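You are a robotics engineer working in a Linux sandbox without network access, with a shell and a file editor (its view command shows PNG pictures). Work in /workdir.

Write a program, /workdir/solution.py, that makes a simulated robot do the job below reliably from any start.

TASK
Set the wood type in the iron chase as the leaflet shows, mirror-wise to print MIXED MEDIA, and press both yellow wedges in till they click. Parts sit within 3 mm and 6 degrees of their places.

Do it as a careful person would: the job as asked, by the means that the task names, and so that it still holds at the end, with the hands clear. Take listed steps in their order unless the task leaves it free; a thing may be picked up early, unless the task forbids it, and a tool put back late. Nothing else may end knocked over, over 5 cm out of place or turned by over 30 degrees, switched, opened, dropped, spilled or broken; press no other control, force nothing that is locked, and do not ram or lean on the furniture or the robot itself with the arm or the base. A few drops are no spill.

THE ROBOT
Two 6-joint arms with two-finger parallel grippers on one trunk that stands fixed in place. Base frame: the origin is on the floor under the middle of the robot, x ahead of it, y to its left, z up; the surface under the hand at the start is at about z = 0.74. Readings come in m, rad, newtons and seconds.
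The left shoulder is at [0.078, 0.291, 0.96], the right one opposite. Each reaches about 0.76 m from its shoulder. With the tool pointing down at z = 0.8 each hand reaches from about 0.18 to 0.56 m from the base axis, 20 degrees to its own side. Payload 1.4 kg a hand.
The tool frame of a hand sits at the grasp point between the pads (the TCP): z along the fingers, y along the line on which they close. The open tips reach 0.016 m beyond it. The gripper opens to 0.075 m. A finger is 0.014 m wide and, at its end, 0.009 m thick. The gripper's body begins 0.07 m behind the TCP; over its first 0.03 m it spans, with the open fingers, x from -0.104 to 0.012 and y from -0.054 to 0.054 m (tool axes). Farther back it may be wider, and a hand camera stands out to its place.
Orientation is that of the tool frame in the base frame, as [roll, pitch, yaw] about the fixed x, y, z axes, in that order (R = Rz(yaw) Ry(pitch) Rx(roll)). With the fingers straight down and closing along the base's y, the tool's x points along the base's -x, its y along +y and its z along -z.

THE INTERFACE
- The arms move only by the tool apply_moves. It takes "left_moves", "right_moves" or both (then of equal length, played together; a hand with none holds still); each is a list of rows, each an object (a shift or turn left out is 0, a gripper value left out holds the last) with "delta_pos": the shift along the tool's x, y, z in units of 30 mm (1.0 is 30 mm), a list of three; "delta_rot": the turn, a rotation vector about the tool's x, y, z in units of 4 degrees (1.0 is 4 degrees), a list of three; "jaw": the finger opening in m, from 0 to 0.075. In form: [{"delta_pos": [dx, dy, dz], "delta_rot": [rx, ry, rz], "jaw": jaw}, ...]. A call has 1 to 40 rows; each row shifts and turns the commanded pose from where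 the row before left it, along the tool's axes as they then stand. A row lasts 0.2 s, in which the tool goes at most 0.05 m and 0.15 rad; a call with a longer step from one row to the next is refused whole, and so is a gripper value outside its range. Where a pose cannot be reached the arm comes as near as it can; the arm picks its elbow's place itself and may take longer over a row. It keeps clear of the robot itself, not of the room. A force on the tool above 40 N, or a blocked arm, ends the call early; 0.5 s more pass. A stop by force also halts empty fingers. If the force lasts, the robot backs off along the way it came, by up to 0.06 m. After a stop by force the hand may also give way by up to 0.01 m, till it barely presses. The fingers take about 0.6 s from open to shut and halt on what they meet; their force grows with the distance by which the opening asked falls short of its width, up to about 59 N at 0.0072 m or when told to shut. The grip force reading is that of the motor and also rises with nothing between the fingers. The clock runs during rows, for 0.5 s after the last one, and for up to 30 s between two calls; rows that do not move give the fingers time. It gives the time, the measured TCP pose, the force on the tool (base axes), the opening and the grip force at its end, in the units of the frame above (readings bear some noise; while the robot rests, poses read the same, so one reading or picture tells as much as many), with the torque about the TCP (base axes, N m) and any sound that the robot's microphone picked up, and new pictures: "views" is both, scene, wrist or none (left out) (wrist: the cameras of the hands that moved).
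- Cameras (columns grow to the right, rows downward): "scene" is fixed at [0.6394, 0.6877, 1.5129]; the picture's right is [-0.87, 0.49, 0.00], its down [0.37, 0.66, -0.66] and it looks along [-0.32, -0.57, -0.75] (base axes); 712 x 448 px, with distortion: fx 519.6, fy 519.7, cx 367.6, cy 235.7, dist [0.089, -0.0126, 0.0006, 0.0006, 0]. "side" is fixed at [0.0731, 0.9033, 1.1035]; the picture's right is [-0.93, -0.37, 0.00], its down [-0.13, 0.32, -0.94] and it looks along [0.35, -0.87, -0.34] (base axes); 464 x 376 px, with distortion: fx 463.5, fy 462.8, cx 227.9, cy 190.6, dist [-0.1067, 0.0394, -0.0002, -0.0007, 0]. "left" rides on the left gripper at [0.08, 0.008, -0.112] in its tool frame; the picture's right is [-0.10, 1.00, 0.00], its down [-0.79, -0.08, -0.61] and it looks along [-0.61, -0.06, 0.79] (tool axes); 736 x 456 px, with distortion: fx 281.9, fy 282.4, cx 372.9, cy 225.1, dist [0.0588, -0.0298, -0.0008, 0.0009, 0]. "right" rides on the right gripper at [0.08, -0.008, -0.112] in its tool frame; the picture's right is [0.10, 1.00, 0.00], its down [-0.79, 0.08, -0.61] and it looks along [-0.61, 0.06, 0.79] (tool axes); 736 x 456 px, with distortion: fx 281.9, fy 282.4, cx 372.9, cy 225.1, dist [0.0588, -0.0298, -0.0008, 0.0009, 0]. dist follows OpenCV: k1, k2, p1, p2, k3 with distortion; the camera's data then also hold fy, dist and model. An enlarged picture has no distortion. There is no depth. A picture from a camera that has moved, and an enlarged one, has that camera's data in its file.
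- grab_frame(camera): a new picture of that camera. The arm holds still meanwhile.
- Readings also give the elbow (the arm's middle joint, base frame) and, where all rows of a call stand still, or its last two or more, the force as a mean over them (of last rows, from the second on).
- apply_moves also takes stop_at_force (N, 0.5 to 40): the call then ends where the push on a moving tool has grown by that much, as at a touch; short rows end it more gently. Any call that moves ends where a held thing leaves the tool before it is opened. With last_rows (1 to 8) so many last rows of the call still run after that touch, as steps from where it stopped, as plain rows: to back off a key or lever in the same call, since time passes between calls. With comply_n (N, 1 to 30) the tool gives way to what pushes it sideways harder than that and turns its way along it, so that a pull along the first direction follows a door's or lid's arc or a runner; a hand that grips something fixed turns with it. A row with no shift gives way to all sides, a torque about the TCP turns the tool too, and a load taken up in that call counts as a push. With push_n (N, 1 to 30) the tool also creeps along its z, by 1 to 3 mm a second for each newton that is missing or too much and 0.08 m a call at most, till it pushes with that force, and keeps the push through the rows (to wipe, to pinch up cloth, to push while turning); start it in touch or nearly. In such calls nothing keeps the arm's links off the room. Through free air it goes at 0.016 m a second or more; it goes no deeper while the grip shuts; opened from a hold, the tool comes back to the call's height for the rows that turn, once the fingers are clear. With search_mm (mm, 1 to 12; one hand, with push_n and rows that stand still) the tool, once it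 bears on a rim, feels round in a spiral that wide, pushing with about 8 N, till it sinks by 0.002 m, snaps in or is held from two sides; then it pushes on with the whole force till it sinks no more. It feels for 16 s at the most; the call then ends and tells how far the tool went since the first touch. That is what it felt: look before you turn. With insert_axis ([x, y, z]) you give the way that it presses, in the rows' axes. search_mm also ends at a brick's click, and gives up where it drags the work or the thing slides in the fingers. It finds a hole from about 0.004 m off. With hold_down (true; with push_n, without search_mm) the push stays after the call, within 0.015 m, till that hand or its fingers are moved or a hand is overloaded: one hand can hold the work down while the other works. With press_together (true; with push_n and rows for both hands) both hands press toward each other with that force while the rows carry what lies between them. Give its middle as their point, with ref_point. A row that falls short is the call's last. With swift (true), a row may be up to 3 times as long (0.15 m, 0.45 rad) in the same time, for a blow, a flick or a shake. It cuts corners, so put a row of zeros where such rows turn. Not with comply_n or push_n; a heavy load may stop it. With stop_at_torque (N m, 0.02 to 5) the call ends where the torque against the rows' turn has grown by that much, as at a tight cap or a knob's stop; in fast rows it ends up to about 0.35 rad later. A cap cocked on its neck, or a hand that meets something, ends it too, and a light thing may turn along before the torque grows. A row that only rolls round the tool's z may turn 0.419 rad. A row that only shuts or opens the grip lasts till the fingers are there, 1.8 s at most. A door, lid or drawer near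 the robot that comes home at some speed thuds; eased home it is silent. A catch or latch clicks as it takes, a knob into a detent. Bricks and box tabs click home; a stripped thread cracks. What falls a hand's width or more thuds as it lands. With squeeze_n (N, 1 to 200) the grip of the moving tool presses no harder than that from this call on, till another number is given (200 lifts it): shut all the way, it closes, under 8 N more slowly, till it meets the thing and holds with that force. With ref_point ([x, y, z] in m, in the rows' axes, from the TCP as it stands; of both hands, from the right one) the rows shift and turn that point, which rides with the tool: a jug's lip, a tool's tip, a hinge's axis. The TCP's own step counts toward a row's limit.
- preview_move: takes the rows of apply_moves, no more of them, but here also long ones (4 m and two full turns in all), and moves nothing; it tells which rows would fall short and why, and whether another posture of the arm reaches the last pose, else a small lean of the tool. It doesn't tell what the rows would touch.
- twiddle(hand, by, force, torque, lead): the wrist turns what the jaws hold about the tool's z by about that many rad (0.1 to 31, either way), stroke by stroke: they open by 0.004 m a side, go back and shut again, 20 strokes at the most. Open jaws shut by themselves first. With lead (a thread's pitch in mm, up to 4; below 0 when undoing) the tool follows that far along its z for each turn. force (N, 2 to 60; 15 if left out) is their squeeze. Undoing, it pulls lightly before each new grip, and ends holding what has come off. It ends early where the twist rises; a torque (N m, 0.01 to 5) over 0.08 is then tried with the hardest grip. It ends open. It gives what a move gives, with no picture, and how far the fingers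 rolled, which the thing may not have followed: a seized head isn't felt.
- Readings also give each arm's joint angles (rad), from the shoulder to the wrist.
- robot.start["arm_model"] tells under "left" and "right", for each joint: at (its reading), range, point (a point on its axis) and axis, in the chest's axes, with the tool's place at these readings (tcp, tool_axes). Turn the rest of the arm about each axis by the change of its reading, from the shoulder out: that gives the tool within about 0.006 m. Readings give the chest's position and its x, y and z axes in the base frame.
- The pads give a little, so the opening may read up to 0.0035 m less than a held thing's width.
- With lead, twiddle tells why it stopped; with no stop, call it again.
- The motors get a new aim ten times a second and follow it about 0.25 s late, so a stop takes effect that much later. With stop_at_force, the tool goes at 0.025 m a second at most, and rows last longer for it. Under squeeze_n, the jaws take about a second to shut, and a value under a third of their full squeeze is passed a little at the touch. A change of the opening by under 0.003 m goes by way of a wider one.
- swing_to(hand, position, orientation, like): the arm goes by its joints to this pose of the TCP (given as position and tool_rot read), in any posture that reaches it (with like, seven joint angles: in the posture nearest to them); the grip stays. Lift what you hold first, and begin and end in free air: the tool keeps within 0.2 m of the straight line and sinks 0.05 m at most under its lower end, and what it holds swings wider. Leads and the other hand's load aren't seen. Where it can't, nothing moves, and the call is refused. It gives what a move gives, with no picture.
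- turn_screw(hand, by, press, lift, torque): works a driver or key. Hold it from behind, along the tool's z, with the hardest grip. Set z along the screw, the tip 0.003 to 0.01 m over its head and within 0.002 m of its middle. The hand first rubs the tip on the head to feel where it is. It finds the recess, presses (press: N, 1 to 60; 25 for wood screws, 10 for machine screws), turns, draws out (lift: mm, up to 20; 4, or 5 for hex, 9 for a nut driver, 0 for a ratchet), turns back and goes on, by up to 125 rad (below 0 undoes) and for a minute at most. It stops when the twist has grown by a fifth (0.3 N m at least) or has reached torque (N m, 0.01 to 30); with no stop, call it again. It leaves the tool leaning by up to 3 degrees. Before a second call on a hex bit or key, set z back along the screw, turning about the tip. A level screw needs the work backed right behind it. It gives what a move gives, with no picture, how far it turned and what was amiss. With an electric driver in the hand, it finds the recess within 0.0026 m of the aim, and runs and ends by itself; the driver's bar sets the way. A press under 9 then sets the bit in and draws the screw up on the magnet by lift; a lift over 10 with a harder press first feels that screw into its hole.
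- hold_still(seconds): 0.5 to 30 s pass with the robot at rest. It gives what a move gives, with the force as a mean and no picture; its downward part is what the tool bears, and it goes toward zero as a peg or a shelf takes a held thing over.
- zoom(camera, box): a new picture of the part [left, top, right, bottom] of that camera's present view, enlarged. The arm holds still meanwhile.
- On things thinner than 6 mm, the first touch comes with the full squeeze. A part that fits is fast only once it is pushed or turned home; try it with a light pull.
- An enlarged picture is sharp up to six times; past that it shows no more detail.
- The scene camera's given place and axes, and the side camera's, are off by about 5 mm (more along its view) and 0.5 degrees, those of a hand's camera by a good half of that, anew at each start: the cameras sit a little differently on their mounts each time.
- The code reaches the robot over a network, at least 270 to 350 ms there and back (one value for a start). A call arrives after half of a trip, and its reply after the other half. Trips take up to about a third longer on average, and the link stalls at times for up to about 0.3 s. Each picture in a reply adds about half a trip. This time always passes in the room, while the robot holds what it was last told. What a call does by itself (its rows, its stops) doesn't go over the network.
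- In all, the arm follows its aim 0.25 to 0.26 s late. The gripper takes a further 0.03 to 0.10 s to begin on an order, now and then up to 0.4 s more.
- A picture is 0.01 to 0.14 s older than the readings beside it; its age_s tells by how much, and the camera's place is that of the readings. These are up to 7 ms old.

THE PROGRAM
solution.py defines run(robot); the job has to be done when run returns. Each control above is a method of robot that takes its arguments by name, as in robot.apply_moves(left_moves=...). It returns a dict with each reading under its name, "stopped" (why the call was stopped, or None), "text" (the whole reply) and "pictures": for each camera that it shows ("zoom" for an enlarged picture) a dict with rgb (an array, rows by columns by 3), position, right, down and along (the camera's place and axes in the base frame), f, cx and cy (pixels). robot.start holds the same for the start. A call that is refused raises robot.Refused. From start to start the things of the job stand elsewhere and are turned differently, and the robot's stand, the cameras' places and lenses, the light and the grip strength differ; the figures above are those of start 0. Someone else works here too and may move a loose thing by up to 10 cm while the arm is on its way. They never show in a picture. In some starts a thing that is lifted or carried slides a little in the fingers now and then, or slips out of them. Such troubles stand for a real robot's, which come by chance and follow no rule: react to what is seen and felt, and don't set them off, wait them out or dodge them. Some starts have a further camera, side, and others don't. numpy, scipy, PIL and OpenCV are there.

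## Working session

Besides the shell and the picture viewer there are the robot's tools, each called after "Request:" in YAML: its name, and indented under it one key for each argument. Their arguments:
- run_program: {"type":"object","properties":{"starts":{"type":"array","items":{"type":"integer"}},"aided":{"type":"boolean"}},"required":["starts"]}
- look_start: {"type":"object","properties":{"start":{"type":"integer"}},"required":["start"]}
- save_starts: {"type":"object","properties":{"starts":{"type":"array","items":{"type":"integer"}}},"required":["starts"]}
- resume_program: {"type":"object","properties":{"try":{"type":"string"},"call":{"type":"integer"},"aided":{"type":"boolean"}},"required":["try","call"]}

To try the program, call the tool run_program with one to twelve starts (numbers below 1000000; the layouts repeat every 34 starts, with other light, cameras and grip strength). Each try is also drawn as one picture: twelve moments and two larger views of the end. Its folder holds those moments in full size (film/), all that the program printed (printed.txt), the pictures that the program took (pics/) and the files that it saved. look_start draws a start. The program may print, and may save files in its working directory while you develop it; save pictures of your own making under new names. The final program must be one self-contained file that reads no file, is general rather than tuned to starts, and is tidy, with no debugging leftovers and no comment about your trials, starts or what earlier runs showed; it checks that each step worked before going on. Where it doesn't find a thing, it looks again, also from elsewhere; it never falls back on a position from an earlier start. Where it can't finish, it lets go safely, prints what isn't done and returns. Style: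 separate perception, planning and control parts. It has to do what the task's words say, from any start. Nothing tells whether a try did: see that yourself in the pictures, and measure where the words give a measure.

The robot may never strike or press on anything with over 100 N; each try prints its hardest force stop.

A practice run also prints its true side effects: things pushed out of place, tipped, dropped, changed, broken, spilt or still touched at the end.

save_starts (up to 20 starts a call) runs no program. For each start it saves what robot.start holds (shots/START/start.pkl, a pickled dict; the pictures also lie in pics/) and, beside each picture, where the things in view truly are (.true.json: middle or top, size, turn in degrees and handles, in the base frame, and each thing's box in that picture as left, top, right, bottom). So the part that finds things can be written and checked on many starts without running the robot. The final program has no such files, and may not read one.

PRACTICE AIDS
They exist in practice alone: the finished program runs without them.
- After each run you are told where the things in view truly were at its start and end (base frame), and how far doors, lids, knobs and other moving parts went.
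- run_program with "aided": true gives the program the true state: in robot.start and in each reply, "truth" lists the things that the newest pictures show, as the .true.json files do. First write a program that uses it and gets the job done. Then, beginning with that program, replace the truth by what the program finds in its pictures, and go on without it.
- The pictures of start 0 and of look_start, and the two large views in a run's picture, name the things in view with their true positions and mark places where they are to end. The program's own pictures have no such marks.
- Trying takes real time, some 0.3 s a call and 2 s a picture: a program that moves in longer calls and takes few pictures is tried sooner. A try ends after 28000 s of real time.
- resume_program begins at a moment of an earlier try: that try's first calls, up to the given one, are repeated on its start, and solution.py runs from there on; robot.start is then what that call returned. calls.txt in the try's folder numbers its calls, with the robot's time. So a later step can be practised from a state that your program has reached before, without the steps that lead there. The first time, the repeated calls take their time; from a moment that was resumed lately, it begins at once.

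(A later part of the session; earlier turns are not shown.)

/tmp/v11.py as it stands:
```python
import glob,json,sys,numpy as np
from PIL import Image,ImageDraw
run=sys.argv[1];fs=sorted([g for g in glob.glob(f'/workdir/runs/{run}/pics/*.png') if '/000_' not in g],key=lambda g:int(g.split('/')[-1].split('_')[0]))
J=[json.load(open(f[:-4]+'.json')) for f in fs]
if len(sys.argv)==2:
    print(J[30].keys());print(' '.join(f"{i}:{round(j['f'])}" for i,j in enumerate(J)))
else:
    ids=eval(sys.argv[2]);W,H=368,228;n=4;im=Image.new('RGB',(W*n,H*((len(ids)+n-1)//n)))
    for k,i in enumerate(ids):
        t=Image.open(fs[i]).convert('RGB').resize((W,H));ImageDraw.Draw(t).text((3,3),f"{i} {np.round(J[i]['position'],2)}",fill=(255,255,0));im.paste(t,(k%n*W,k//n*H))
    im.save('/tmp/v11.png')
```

```bash
cd /workdir; ls runs/073_start4240/pics/*.png | wc -l; python3 /tmp/v11.py 073_start4240 | tail -1
```

```text
134
0:282 1:532 2:541 3:282 4:532 5:541 6:282 7:532 8:541 9:282 10:532 11:541 12:352 13:352 14:460 15:460 16:460 17:460 18:460 19:460 20:460 21:460 22:460 23:460 24:460 25:460 26:460 27:460 28:460 29:460 30:460 31:460 32:460 33:460 34:460 35:460 36:460 37:460 38:460 39:460 40:460 41:460 42:460 43:460 44:460 45:460 46:460 47:460 48:460 49:460 50:460 51:352 52:352 53:352 54:460 55:352 56:352 57:352 58:352 59:352 60:352 61:352 62:352 63:352 64:352 65:352 66:460 67:460 68:460 69:460 70:460 71:460 72:460 73:460 74:460 75:460 76:460 77:460 78:460 79:460 80:460 81:460 82:460 83:460 84:460 85:460 86:460 87:460 88:460 89:460 90:460 91:460 92:460 93:460 94:460 95:460 96:460 97:460 98:460 99:460 100:460 101:460 102:460 103:460 104:460 105:460 106:460 107:460 108:460 109:460 110:460 111:460 112:460 113:460 114:460 115:460 116:460 117:460 118:460 119:460 120:460 121:460 122:460 123:460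 124:460 125:460 126:460 127:460 128:460 129:460
```

View /workdir/runs/073_start4240/film.png

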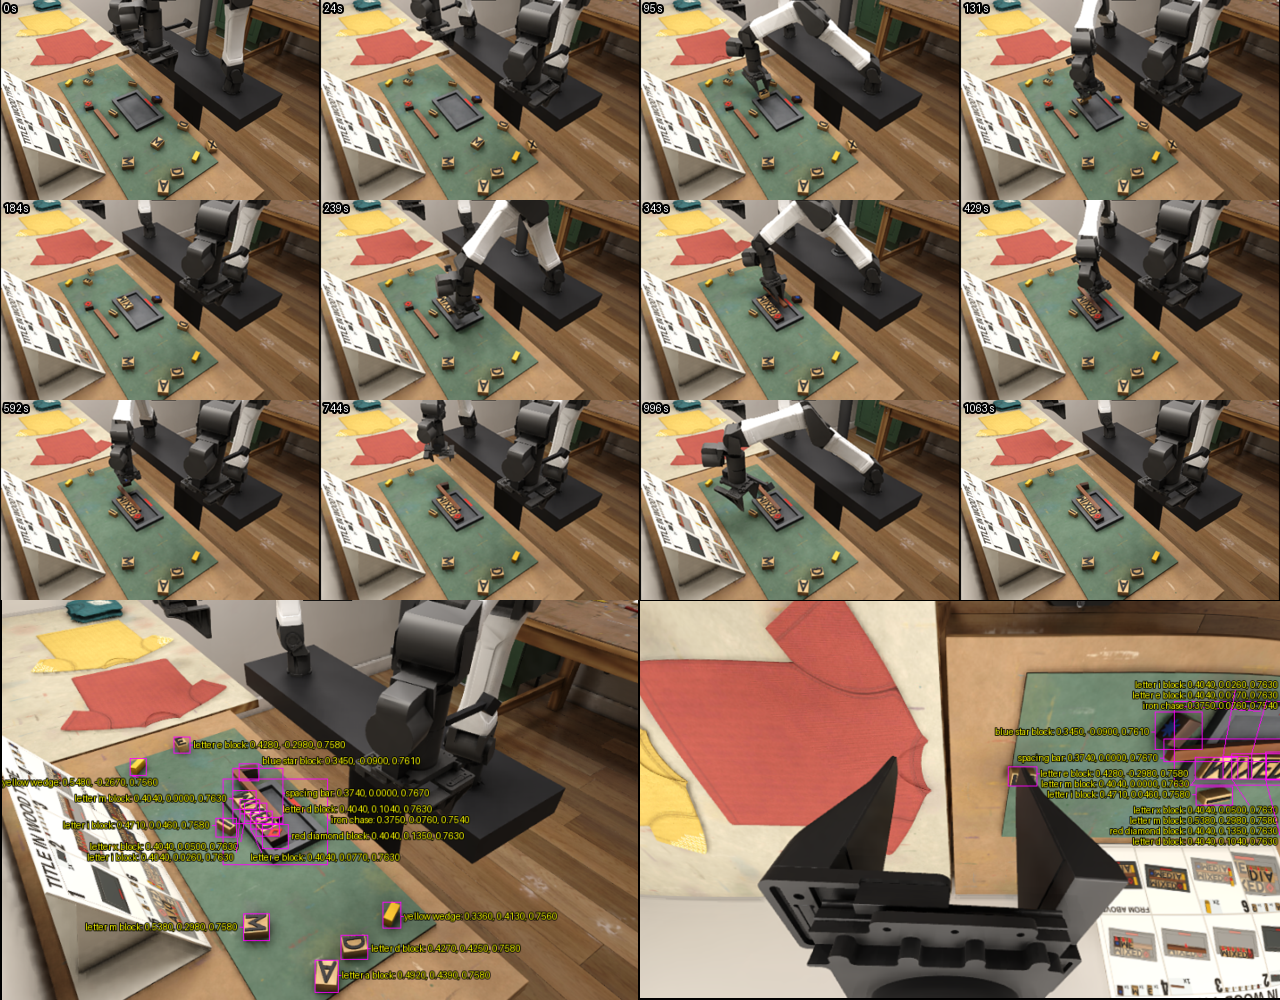

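```bash
cd /workdir; ls runs | tail -12; cat runs/073_start4240/printed.txt; cat runs/073_start4240/calls.txt | wc -l; cat /tmp/v11.py; wc -l src/*.py solution.py
```

```text
071_start56
072_start3820
073_start3995
073_start4030
073_start4065
073_start4100
073_start4135
073_start4170
073_start4205
073_start4240
073_start4275
073_start4310
Setback: the spacing bar lies otherwise than thought.
Setback: the spacing bar lies otherwise than thought.
Setback: the blue star does not go in.
Setback: the blue star is not where it was.
Setback: the blue star lies otherwise than thought.
Setback: the blue star does not go in.
Setback: the blue star is not where it was.
Setback: the blue star is not where it was.
Stopped, since no blue star is to be seen.
Not done: spacing bar (middle row), blue star (near row), letter M (near row), letter E (near row), letter D (near row), letter I (near row), letter A (near row), yellow wedge (far row), yellow wedge (near row).
342
import glob,json,sys,numpy as np
from PIL import Image,ImageDraw
run=sys.argv[1];fs=sorted([g for g in glob.glob(f'/workdir/runs/{run}/pics/*.png') if '/000_' not in g],key=lambda g:int(g.split('/')[-1].split('_')[0]))
J=[json.load(open(f[:-4]+'.json')) for f in fs]
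if len(sys.argv)==2:
    print(J[30].keys());print(' '.join(f"{i}:{round(j['f'])}" for i,j in enumerate(J)))
else:
    ids=eval(sys.argv[2]);W,H=368,228;n=4;im=Image.new('RGB',(W*n,H*((len(ids)+n-1)//n)))
        t=Image.open(fs[i]).convert('RGB').resize((W,H));ImageDraw.Draw(t).text((3,3),f"{i} {np.round(J[i]['position'],2)}",fill=(255,255,0));im.paste(t,(k%n*W,k//n*H))
    im.save('/tmp/v11.png')
   113 src/a_geometry.py
   288 src/b_shapes.py
   213 src/c_edges.py
   257 src/d_search.py
   383 src/e_world.py
    88 src/f_kinematics.py
    32 src/g_calibration.py
   425 src/g_planning.py
   187 src/h_arm.py
   486 src/i_job.py
  2472 solution.py
  4944 total
```

```bash
cd /workdir; cat src/i_job.py
```

```text
# ======================================================================================
# Control: the job
# ======================================================================================

SURVEY = ((0.27, 0.40, 0.99, 5), (0.30, 0.10, 0.98, -10), (0.36, 0.22, 0.95, -25), (0.30, 0.0, 0.95, -30))
TILES, WIDE_VIEW = ([20, 0, 400, 236], [336, 0, 716, 236]), [70, 0, 666, 369]
YAWS = (0.0, 60 * DEG, -60 * DEG)
SQUEEZE, LET_GO = 9 * MM, 14 * MM
PATIENCE = 30


def survey_pose(side, number):
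    x, y, z, yaw = SURVEY[number]
    return upright(x, SIDES[side] * y, z, SIDES[side] * yaw * DEG)


def view_for(kind):
    return WIDE_VIEW if kind is BAR else CLOSE_UP


@dataclass
class Load:
    """A part in a hand: the width held, the part's pose in the tool's frame, the tool's pose at taking,
    and whether the part has slid so far that it hangs by its figure."""
    arm: Arm
    part: Part
    width: float
    hold: np.ndarray
    origin: np.ndarray
    hangs: bool = False

    def tool_for(self, frame):
        return frame @ inverse(self.hold)

    def grip(self):
        return Grip(inverse(self.hold), self.width, self.width + LET_GO)

    def lift(self):
        """How much higher a deeply gripped part must go in for the fingertips to pass over the rim and the bar."""
        depth = self.part.kind.size[2] - apply(inverse(self.hold), hand_points(0)[:-FAR_POINTS])[:, 2].min()
        return np.clip(depth - 9.5 * MM, 0, 3 * MM) * (self.part.kind is not BAR)

    def points(self):
        """Points of the part in the tool's frame, lowered by as much as it may droop."""
        points = apply(self.hold, self.part.kind.points())
        return points + 0.2 * np.abs(points[:, :1]) * Z


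class Typesetter:
    def __init__(self, robot):
        self.world, self.load, self.locks = None, None, Locks()
        self.arms = [Arm(robot, side, self.locks) for side in SIDES]
        self.last_seen, self.sought_in_vain, self.yaws = np.array([0.4, 0.0]), Counter(), itertools.cycle(YAWS)

    # ---- getting about ----

    def make_way_for(self, arm):
        for other in self.arms:
            if other is not arm:
                self.park(other)

    def park(self, arm):
        if arm.miss(survey_pose(arm.side, 0)) > 0.04:
            self.travel(arm, survey_pose(arm.side, 0))

    def travel(self, arm, tool, jaw=None):
        points, load = hand_points(max(arm.gap, jaw or 0)), self.load
        if load:
            points = np.vstack([points, load.points()])
        boxes = self.world.obstacles(load and load.part)
        for _ in range(3):
            arm.follow(route(arm, arm.tool(), tool, points, self.world, boxes), jaw=jaw)
            self.feel_load()
            if arm.miss(tool) < 15 * MM:
                return
            self.rise(arm, 20 * MM)
        raise Setback("the arm does not get where it should")

    def rise(self, arm, height=HOVER, way=Z):
        """Lifts the tool; an arm that would come to its full stretch draws back as it does so."""
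        tool = pose(height * way) @ arm.tool()
        lacking = max(5 * MM - solve(arm.side, tool)[1], 0)
        arm.follow([drawn_back(arm, tool, lacking, 0)], 3 * GENTLE, touching=True)

    # ---- looking ----

    def survey(self):
        """Calibrates both arms on the chase, from afar and then from close by, and takes stock of the table."""
        shots, sightings = [], []
        for arm in self.arms:
            arm.follow([survey_pose(arm.side, 0)])
        for arm in self.arms:
            for number in range(len(SURVEY)):
                if number < 2 or not any(seen.side == arm.side for seen in sightings):
                    arm.follow([survey_pose(arm.side, number)])
                    pictures = [arm.look(box) for box in (None, *TILES)]
                    shots.append((arm, arm.read_joints(), pictures))
                    sightings += arm.sighting(find_chase(pictures[0], EVERYWHERE))
            arm.follow([survey_pose(arm.side, 0)])
        if not sightings:
            raise Stuck("the chase is nowhere to be seen")
        self.adjust(shots, sightings)
        for arm in self.arms:
            found = plan_poke(self.world, [arm], [25 * MM * Z], [], (0, 180))
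            if found:
                with suppress(Setback):
                    self.make_way_for(arm)
                    self.travel(arm, self.world.chase @ shift(z=50 * MM) @ found[1])
                    sightings += 3 * arm.sighting(self.world.fit_chase(arm.look(WIDE_VIEW), radius=20 * MM))
        self.adjust(shots, sightings)
        for _, _, (_, *tiles) in shots:
            for picture in tiles:
                self.world.scan(picture)

    def adjust(self, shots, sightings):
        """Sets the arms' offsets by the sightings, and builds the world anew from the (arm, joints, pictures) shots."""
        offsets, frame = calibrate(sightings)
        for arm, joints, pictures in shots:
            arm.offsets = offsets[arm.side]
            for picture in pictures:
                picture.camera = forward(arm.side, joints + arm.offsets) @ arm.mount
        self.world = World(Table([pictures[0] for _, _, pictures in shots]), frame)

    def look_at(self, point, yaw=0.0, box=CLOSE_UP):
        """A picture of the table around the point, or None if no arm can take one."""
        found = viewpoint(self.world, self.arms, point, yaw)
        if not found:
            return None
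        arm, tool = found
        self.make_way_for(arm)
        self.travel(arm, tool, WIDEST)
        return arm.look(box)

    def examine(self, point, yaw=0.0):
        picture = self.look_at(point[:2], yaw)
        if picture:
            self.world.observe(picture)

    def search(self, needed):
        """Looks over the table for the missing parts.

        While the needed kind is not found, it looks from other sides and takes no loose part as known.
        """
        world = self.world
        for yaw in YAWS:
            for point in lookouts(world.table, self.last_seen):
                picture = world.missing() and self.look_at(point, yaw)
                if picture:
                    world.observe(picture)
                    world.scan_toppled(picture)
                    world.scan_fallen(picture)
            if needed not in world.missing() or world.loose(needed):
                self.sought_in_vain = world.missing()
                return
            for part in world.loose():
                world.forget(part)
        raise Stuck(f"no {needed.name} is to be seen")

    def find_chase_again(self, arm, picture):
        """Tracks the chase in the picture, or else from higher up."""
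        held = self.load and self.load.part
        if not self.world.track_chase(picture, held):
            self.rise(arm, 0.06)
            if held:
                held.frame = arm.tool() @ self.load.hold
            if not any(self.world.track_chase(arm.look(box), held) for box in (WIDE_VIEW, None)):
                raise Setback("the chase is not where it was")

    def confirm(self, arm, part, afresh=False):
        """Measures a part from close by, if it is in view; afresh, also its neighbours and its kind."""
        world, picture = self.world, arm.look(view_for(part.kind))
        self.last_seen, part.quality = part.middle()[:2], 0.0
        if world.beside_chase(part.middle()) < 0.04:
            world.track_chase(picture)
        if afresh:
            world.review_around(picture, part)
            if not world.recognise(picture, part):
                raise Surprise(f"what seemed a {part.kind.name} is something else")
        if world.share_in_view(picture, part) > IN_VIEW and not world.review(picture, [part]):
            world.forget(part)
            world.scan(picture)
            raise Surprise(f"the {part.kind.name} is not where it was")

    def proofread(self):
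        """Looks over both halves of the chase, and once more at each part that is then in doubt."""
        for x in (0.045, -0.045):
            self.examine(apply(self.world.chase, (x, 0, 0)))
        self.clear_doubts(self.world.inside())

    def clear_doubts(self, parts):
        for part in parts:
            if not part.quality:
                self.examine(part.middle())

    # ---- holding ----

    def feel_load(self):
        """Notices by the fingers' opening when the part in the hand has been lost, or nearly so."""
        load = self.load
        narrowing = load.width - load.arm.gap if load else 0.0
        if narrowing > SQUEEZE - 1.5 * MM:
            self.last_seen, self.load = load.arm.tool()[:2, 3], None
            self.world.forget(load.part)
            load.arm.set_jaw(load.width + LET_GO)
            self.rise(load.arm, 25 * MM)
            raise Surprise(f"the {load.part.kind.name} has slipped from the fingers")
        if narrowing > 5.5 * MM and not load.hangs:
            load.hangs = True
            raise Surprise(f"the {load.part.kind.name} has slid to the fingertips")

    def see_load(self):
        """Measures how the part sits in the fingers, and gives the picture."""
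        load = self.load
        picture = load.arm.look(view_for(load.part.kind))
        fit = fit_held(picture, load.part.kind, load.arm.tool(), load.hold, self.world.blockers(load.part))
        if fit.score > 0.55:
            load.hold = inverse(load.arm.tool()) @ fit.frame
        load.part.frame = load.arm.tool() @ load.hold
        return picture

    def take(self, plan):
        arm, part, grip, expected = plan.arm, plan.part, plan.grip, plan.part.frame
        self.make_way_for(arm)
        self.travel(arm, raised(part.frame @ grip.tool, HOVER), grip.opening)
        self.confirm(arm, part, afresh=True)
        moved = part.kind.apart(part.frame, expected)
        if moved > 18 * MM or np.isinf(taking_costs(arm, part, [grip], self.world, 1.3)[0]):
            raise Surprise(f"the {part.kind.name} lies otherwise than thought")
        try:
            self.close_on(arm, part, grip)
        except Setback:
            arm.set_jaw(grip.opening)
            self.rise(arm)
            part.quality = 0.0
            self.examine(part.middle())
            raise
        hold = squared_up(inverse(arm.tool()) @ part.frame, part.kind)
        self.load, part.place = Load(arm, part, grip.width, hold, arm.tool()), None
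        self.rise(arm, CARRY)
        self.feel_load()
        self.see_load()

    def close_on(self, arm, part, grip):
        """Brings the fingers around a part and shuts them; with a slant, the lower one may rest on the mat."""
        arm.settle(raised(part.frame @ grip.tool, 16 * MM + grip.dip), 4 * MM)
        fit = self.world.measure(arm.look(view_for(part.kind)), part)
        expected, part.frame = part.frame, fit.frame if fit.is_fair() else part.frame
        if part.kind.apart(part.frame, expected) > 10 * MM or (fit.score < 0.4 and fit.share > 0.6):
            raise Surprise(f"the {part.kind.name} lies otherwise than thought")
        tool = part.frame @ grip.tool
        arm.settle(raised(tool, 1.5 * grip.dip), 2 * MM, GENTLE)
        if grip.dip:
            arm.follow([raised(tool, -2 * MM)], GENTLE, touching=True)
        height = arm.tool()[2, 3] - tool[2, 3]
        if arm.miss(raised(tool, height)) > 5 * MM or not -5 * MM < height < 4 * MM + grip.dip:
            raise Setback(f"the fingers do not get around the {part.kind.name}")
        if abs(arm.set_jaw(grip.width - SQUEEZE, pressing=grip.dip > 0) - grip.width + 1.5 * MM) > 3 * MM:
            raise Setback(f"the fingers have missed the {part.kind.name}")

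    def let_go(self):
        """Opens the fingers and draws them up along their pads."""
        load, tool = self.load, self.load.arm.tool()
        load.part.frame, load.part.quality, self.load = tool @ load.hold, 0.0, None
        self.last_seen = load.part.middle()[:2]
        load.arm.set_jaw(load.width + LET_GO)
        self.rise(load.arm, HOVER, unit(Z - tool[2, 1] * tool[:3, 1]))

    def put_down(self, spot):
        load, part = self.load, self.load.part
        self.travel(load.arm, raised(load.tool_for(spot), CARRY))
        self.see_load()
        load.arm.follow([raised(load.tool_for(spot), 12 * MM)], 2 * GENTLE)
        load.arm.follow([raised(load.tool_for(spot), -5 * MM)], GENTLE, touching=True)
        self.feel_load()
        self.let_go()
        stance = part.frame @ part.stance()[0]
        part.frame = raised(levelled(stance), MAT_TOP - stance[2, 3]) @ inverse(part.stance()[0])
        self.confirm(load.arm, part)

    def unload(self):
        """Puts the part in the hand down on a free spot nearby, or else where it came from."""
        load = self.load
        self.see_load()
        spot = nearest_spot(self.world, load.arm, load.part, load.grip())
        self.put_down(load.origin @ load.hold if spot is None else spot)

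    def line_up(self, entry, planned):
        """Brings the part in the hand over its place, by sight."""
        load, world = self.load, self.world
        for _ in range(4):
            self.find_chase_again(load.arm, self.see_load())
            if mismatch(load.grip().tool, planned.tool) > 5 * MM and np.isinf(
                    setting_costs(load.arm, entry, [load.grip()], world, load.part, 1.3)[0]):
                raise Surprise(f"the {load.part.kind.name} has shifted in the fingers")
            tool = load.tool_for(world.chase @ way_in(world, entry, load.lift())[0])
            seen_from = load.arm.miss(tool)
            if seen_from > 30 * MM:
                self.travel(load.arm, raised(tool, 12 * MM))
            elif seen_from > 2 * MM:
                load.arm.settle(tool, 2 * MM)
            self.feel_load()
            if seen_from < 20 * MM and load.arm.miss(tool) < 3.5 * MM:
                return
        raise Setback(f"the {load.part.kind.name} cannot be lined up with its place")

    def set_in(self, entry, planned):
        """Sets the part in the hand in its place; if it rides up on what it should bear on, once more and lower."""
        load, world, place, locked, dive = self.load, self.world, entry.place, self.locks.count, 0.0

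        def tools():
            return [load.tool_for(world.chase @ frame) for frame in way_in(world, entry, load.lift() - dive)]

        self.travel(load.arm, raised(tools()[0], 12 * MM))
        for _ in range(2):
            self.line_up(entry, planned)
            load.arm.follow(tools()[1:], GENTLE, touching=True)
            self.feel_load()
            world.track_chase(self.see_load(), load.part)
            if self.locks.count > locked or world.is_seated(load.part, place, 8.5 * MM):
                break
            load.arm.follow([raised(load.arm.tool(), 15 * MM), tools()[0]], 2 * GENTLE, touching=True)
            along, across = world.offset(load.part, place)[:2, 3]
            dive = 3 * MM * (max(along, entry.across(across)) > 2 * MM)
        else:
            raise Setback(f"the {load.part.kind.name} does not go in")
        self.let_go()
        load.part.place = place
        self.inspect(load.arm, load.part)

    def inspect(self, arm, part):
        """Checks that a part which has just been handled sits in its place, and the type around it too."""
        place, picture = part.place, arm.look(view_for(part.kind))
        self.find_chase_again(arm, picture)
        part.quality = 0.0
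        self.world.review_type(picture)
        if not self.world.holder(place):
            raise Setback(f"the {part.kind.name} does not sit right")

    # ---- pushing ----

    def poise(self, points, boxes):
        """Brings shut fingertips over the first of some points of the chase; gives the arm and a tool pose for each."""
        found = plan_poke(self.world, self.arms, points, boxes)
        if not found:
            raise Stuck("no hand reaches into the chase")
        arm, way = found
        over = shift(*points[0][:2], 42 * MM) @ way
        self.make_way_for(arm)
        self.travel(arm, raised(self.world.chase @ over, 20 * MM), 0.0)
        if arm.gap > 3 * MM and arm.set_jaw(0.0) > 3 * MM:
            raise Stuck("the fingers do not shut")
        for _ in range(2):
            self.find_chase_again(arm, arm.look(WIDE_VIEW))
            arm.settle(self.world.chase @ over, 2 * MM)
        return arm, [self.world.chase @ pose(point) @ way for point in points]

    def push_bar(self, bar):
        """Pushes the bar up against the far row."""
        lying = inverse(self.world.chase) @ bar.frame
        start = (lying[1, 3] - BAR.size[1] / 2 - BED_HALF[1]) / 2
        points = [np.array([0, y, BED_FLOOR + 5 * MM]) for y in (start, bar.place.frame[1, 3] - 17 * MM)]
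        arm, (down, near) = self.poise(points, self.world.obstacles(bar))
        arm.follow([down, pose(self.world.chase[:3, 1] * 14 * MM) @ near], GENTLE, touching=True)
        arm.follow([down, raised(down, 0.055)], 2 * GENTLE, touching=True)
        arm.set_jaw(WIDEST)
        bar.frame = self.world.chase @ bar.place.frame
        self.inspect(arm, bar)

    def shunt(self, bar):
        """Pushes the bar lengthwise where it lies too near the chase to be gripped."""
        world = self.world
        arm, (down, on) = self.poise(way_to_shunt(world, bar), world.obstacles(bar))
        arm.follow([down, on], GENTLE, touching=True)
        self.rise(arm, 0.055)
        self.last_seen = (bar.middle() + on[:3, 3] - down[:3, 3])[:2]
        world.forget(bar)
        world.failed_grips[BAR].clear()
        self.examine(self.last_seen)

    def press(self, wedge):
        """Presses a wedge down, harder and harder, until it clicks; one that is already locked stays silent."""
        top = apply(inverse(self.world.chase) @ wedge.frame, WEDGE.size * Z) - 1.5 * MM * X
        arm, (touch,) = self.poise([top], chase_boxes(self.world.chase))
        locked = self.locks.count
        for depth in (12, 22, 35, 50):
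            if self.locks.count <= locked:
                arm.follow([raised(touch, -depth * MM)], GENTLE, touching=True)
        arm.follow([raised(touch, HOVER)], 3 * GENTLE, touching=True)
        self.locks.credit(wedge.place)
        arm.set_jaw(WIDEST)
        self.inspect(arm, wedge)

    def lock(self, wedge):
        """Presses a wedge home, unless a second look at what is in doubt in its row shows a fault."""
        row = [wedge] + self.world.row_part(wedge.place, -1)
        self.clear_doubts(row)
        if not all(part.place and self.world.holder(part.place) is part for part in row):
            raise Setback("the row is not fit to be locked")
        self.press(wedge)

    # ---- the whole job ----

    def is_done(self, place):
        part = self.world and self.world.holder(place)
        if part and place.kind is BAR:
            beside = sum(other.row == "near" and bool(self.world.holder(other)) for other in PLACES)
            return beside > 2 or self.world.bar_gap(part) < (4 if beside else 2) * MM
        return bool(part) and (place.kind is not WEDGE or place in self.locks.places)

    def due(self, places):
        """Those of the places that are not done, but for any in a row that is already locked."""
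        locked = [place.row for place in self.locks.places]
        return [place for place in places if not self.is_done(place) and place.row not in locked]

    def advance(self, place):
        """One step toward getting a place done."""
        world, part = self.world, self.world.holder(place)
        if part:
            return self.push_bar(part) if place.kind is BAR else self.lock(part)
        world.drop_doubles()
        if world.missing() - self.sought_in_vain or not world.loose(place.kind):
            return self.search(place.kind)
        plan = plan_move(world, self.arms, place)
        if place is BAR_PLACE and (plan is None or world.failed_grips[BAR]) and world.hugs_chase(*world.loose(BAR)):
            return self.shunt(*world.loose(BAR))
        if plan is None:
            for part in world.loose(place.kind):
                world.forget(part)
                self.examine(part.middle(), next(self.yaws))
            raise Setback(f"no grip is found for the {place.kind.name}")
        try:
            self.take(plan)
            if plan.spot is not None:
                return self.put_down(plan.spot)
            self.set_in(plan.entry, plan.grip)
        except Setback as setback:
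            world.failed_grips[plan.part.kind].append((plan.grip.tool, setback.blame))
            raise
        world.failed_grips[place.kind].clear()

    def complete(self, places):
        """Works at the places, in their order, until a last look finds them all done."""
        most, patience = 0, PATIENCE
        while patience:
            due = self.due(places)
            try:
                if self.load:
                    self.unload()
                elif due:
                    self.advance(due[0])
                else:
                    self.proofread()
                    if not self.due(places):
                        return
            except Setback as setback:
                print(f"Setback: {setback}.")
            done = sum(map(self.is_done, places))
            most, patience = (done, PATIENCE) if done > most else (most, patience - 1)
        raise Stuck("the work makes no headway")

    def withdraw(self):
        """Empties the hands and takes them away from the work."""
        for _ in range(3):
            with suppress(Setback):
                if self.load:
                    self.unload()
        for arm in self.arms if self.world else []:
            with suppress(Setback):
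                self.park(arm)

    def work(self):
        try:
            self.survey()
            self.complete([place for place in PLACES if place.kind is not WEDGE])
            self.complete(PLACES)
        except (Setback, Stuck) as reason:
            print(f"Stopped, since {reason}.")
        self.withdraw()
        undone = [f"{place.kind.name} ({place.row} row)" for place in PLACES if not self.is_done(place)]
        print(f"Not done: {', '.join(undone)}." if undone else "The type is set and both wedges have clicked.")


def run(robot):
    Typesetter(robot).work()
```

```bash
cd /workdir; python3 /tmp/v11.py 073_start4240 "range(48,72)"; cp /tmp/v11.png /tmp/v11a.png; python3 /tmp/v11.py 073_start4240 "range(72,96)"; cp /tmp/v11.png /tmp/v11b.png; ls runs/073_start4240; sed -n 1,5p runs/073_start4240/calls.txt
```

```text
calls.txt
film
film.png
pics
printed.txt
solution.py
1 2.4 s apply_moves
2 5.7 s apply_moves
3 6.9 s apply_moves
4 7.3 s grab_frame
5 7.8 s zoom
```

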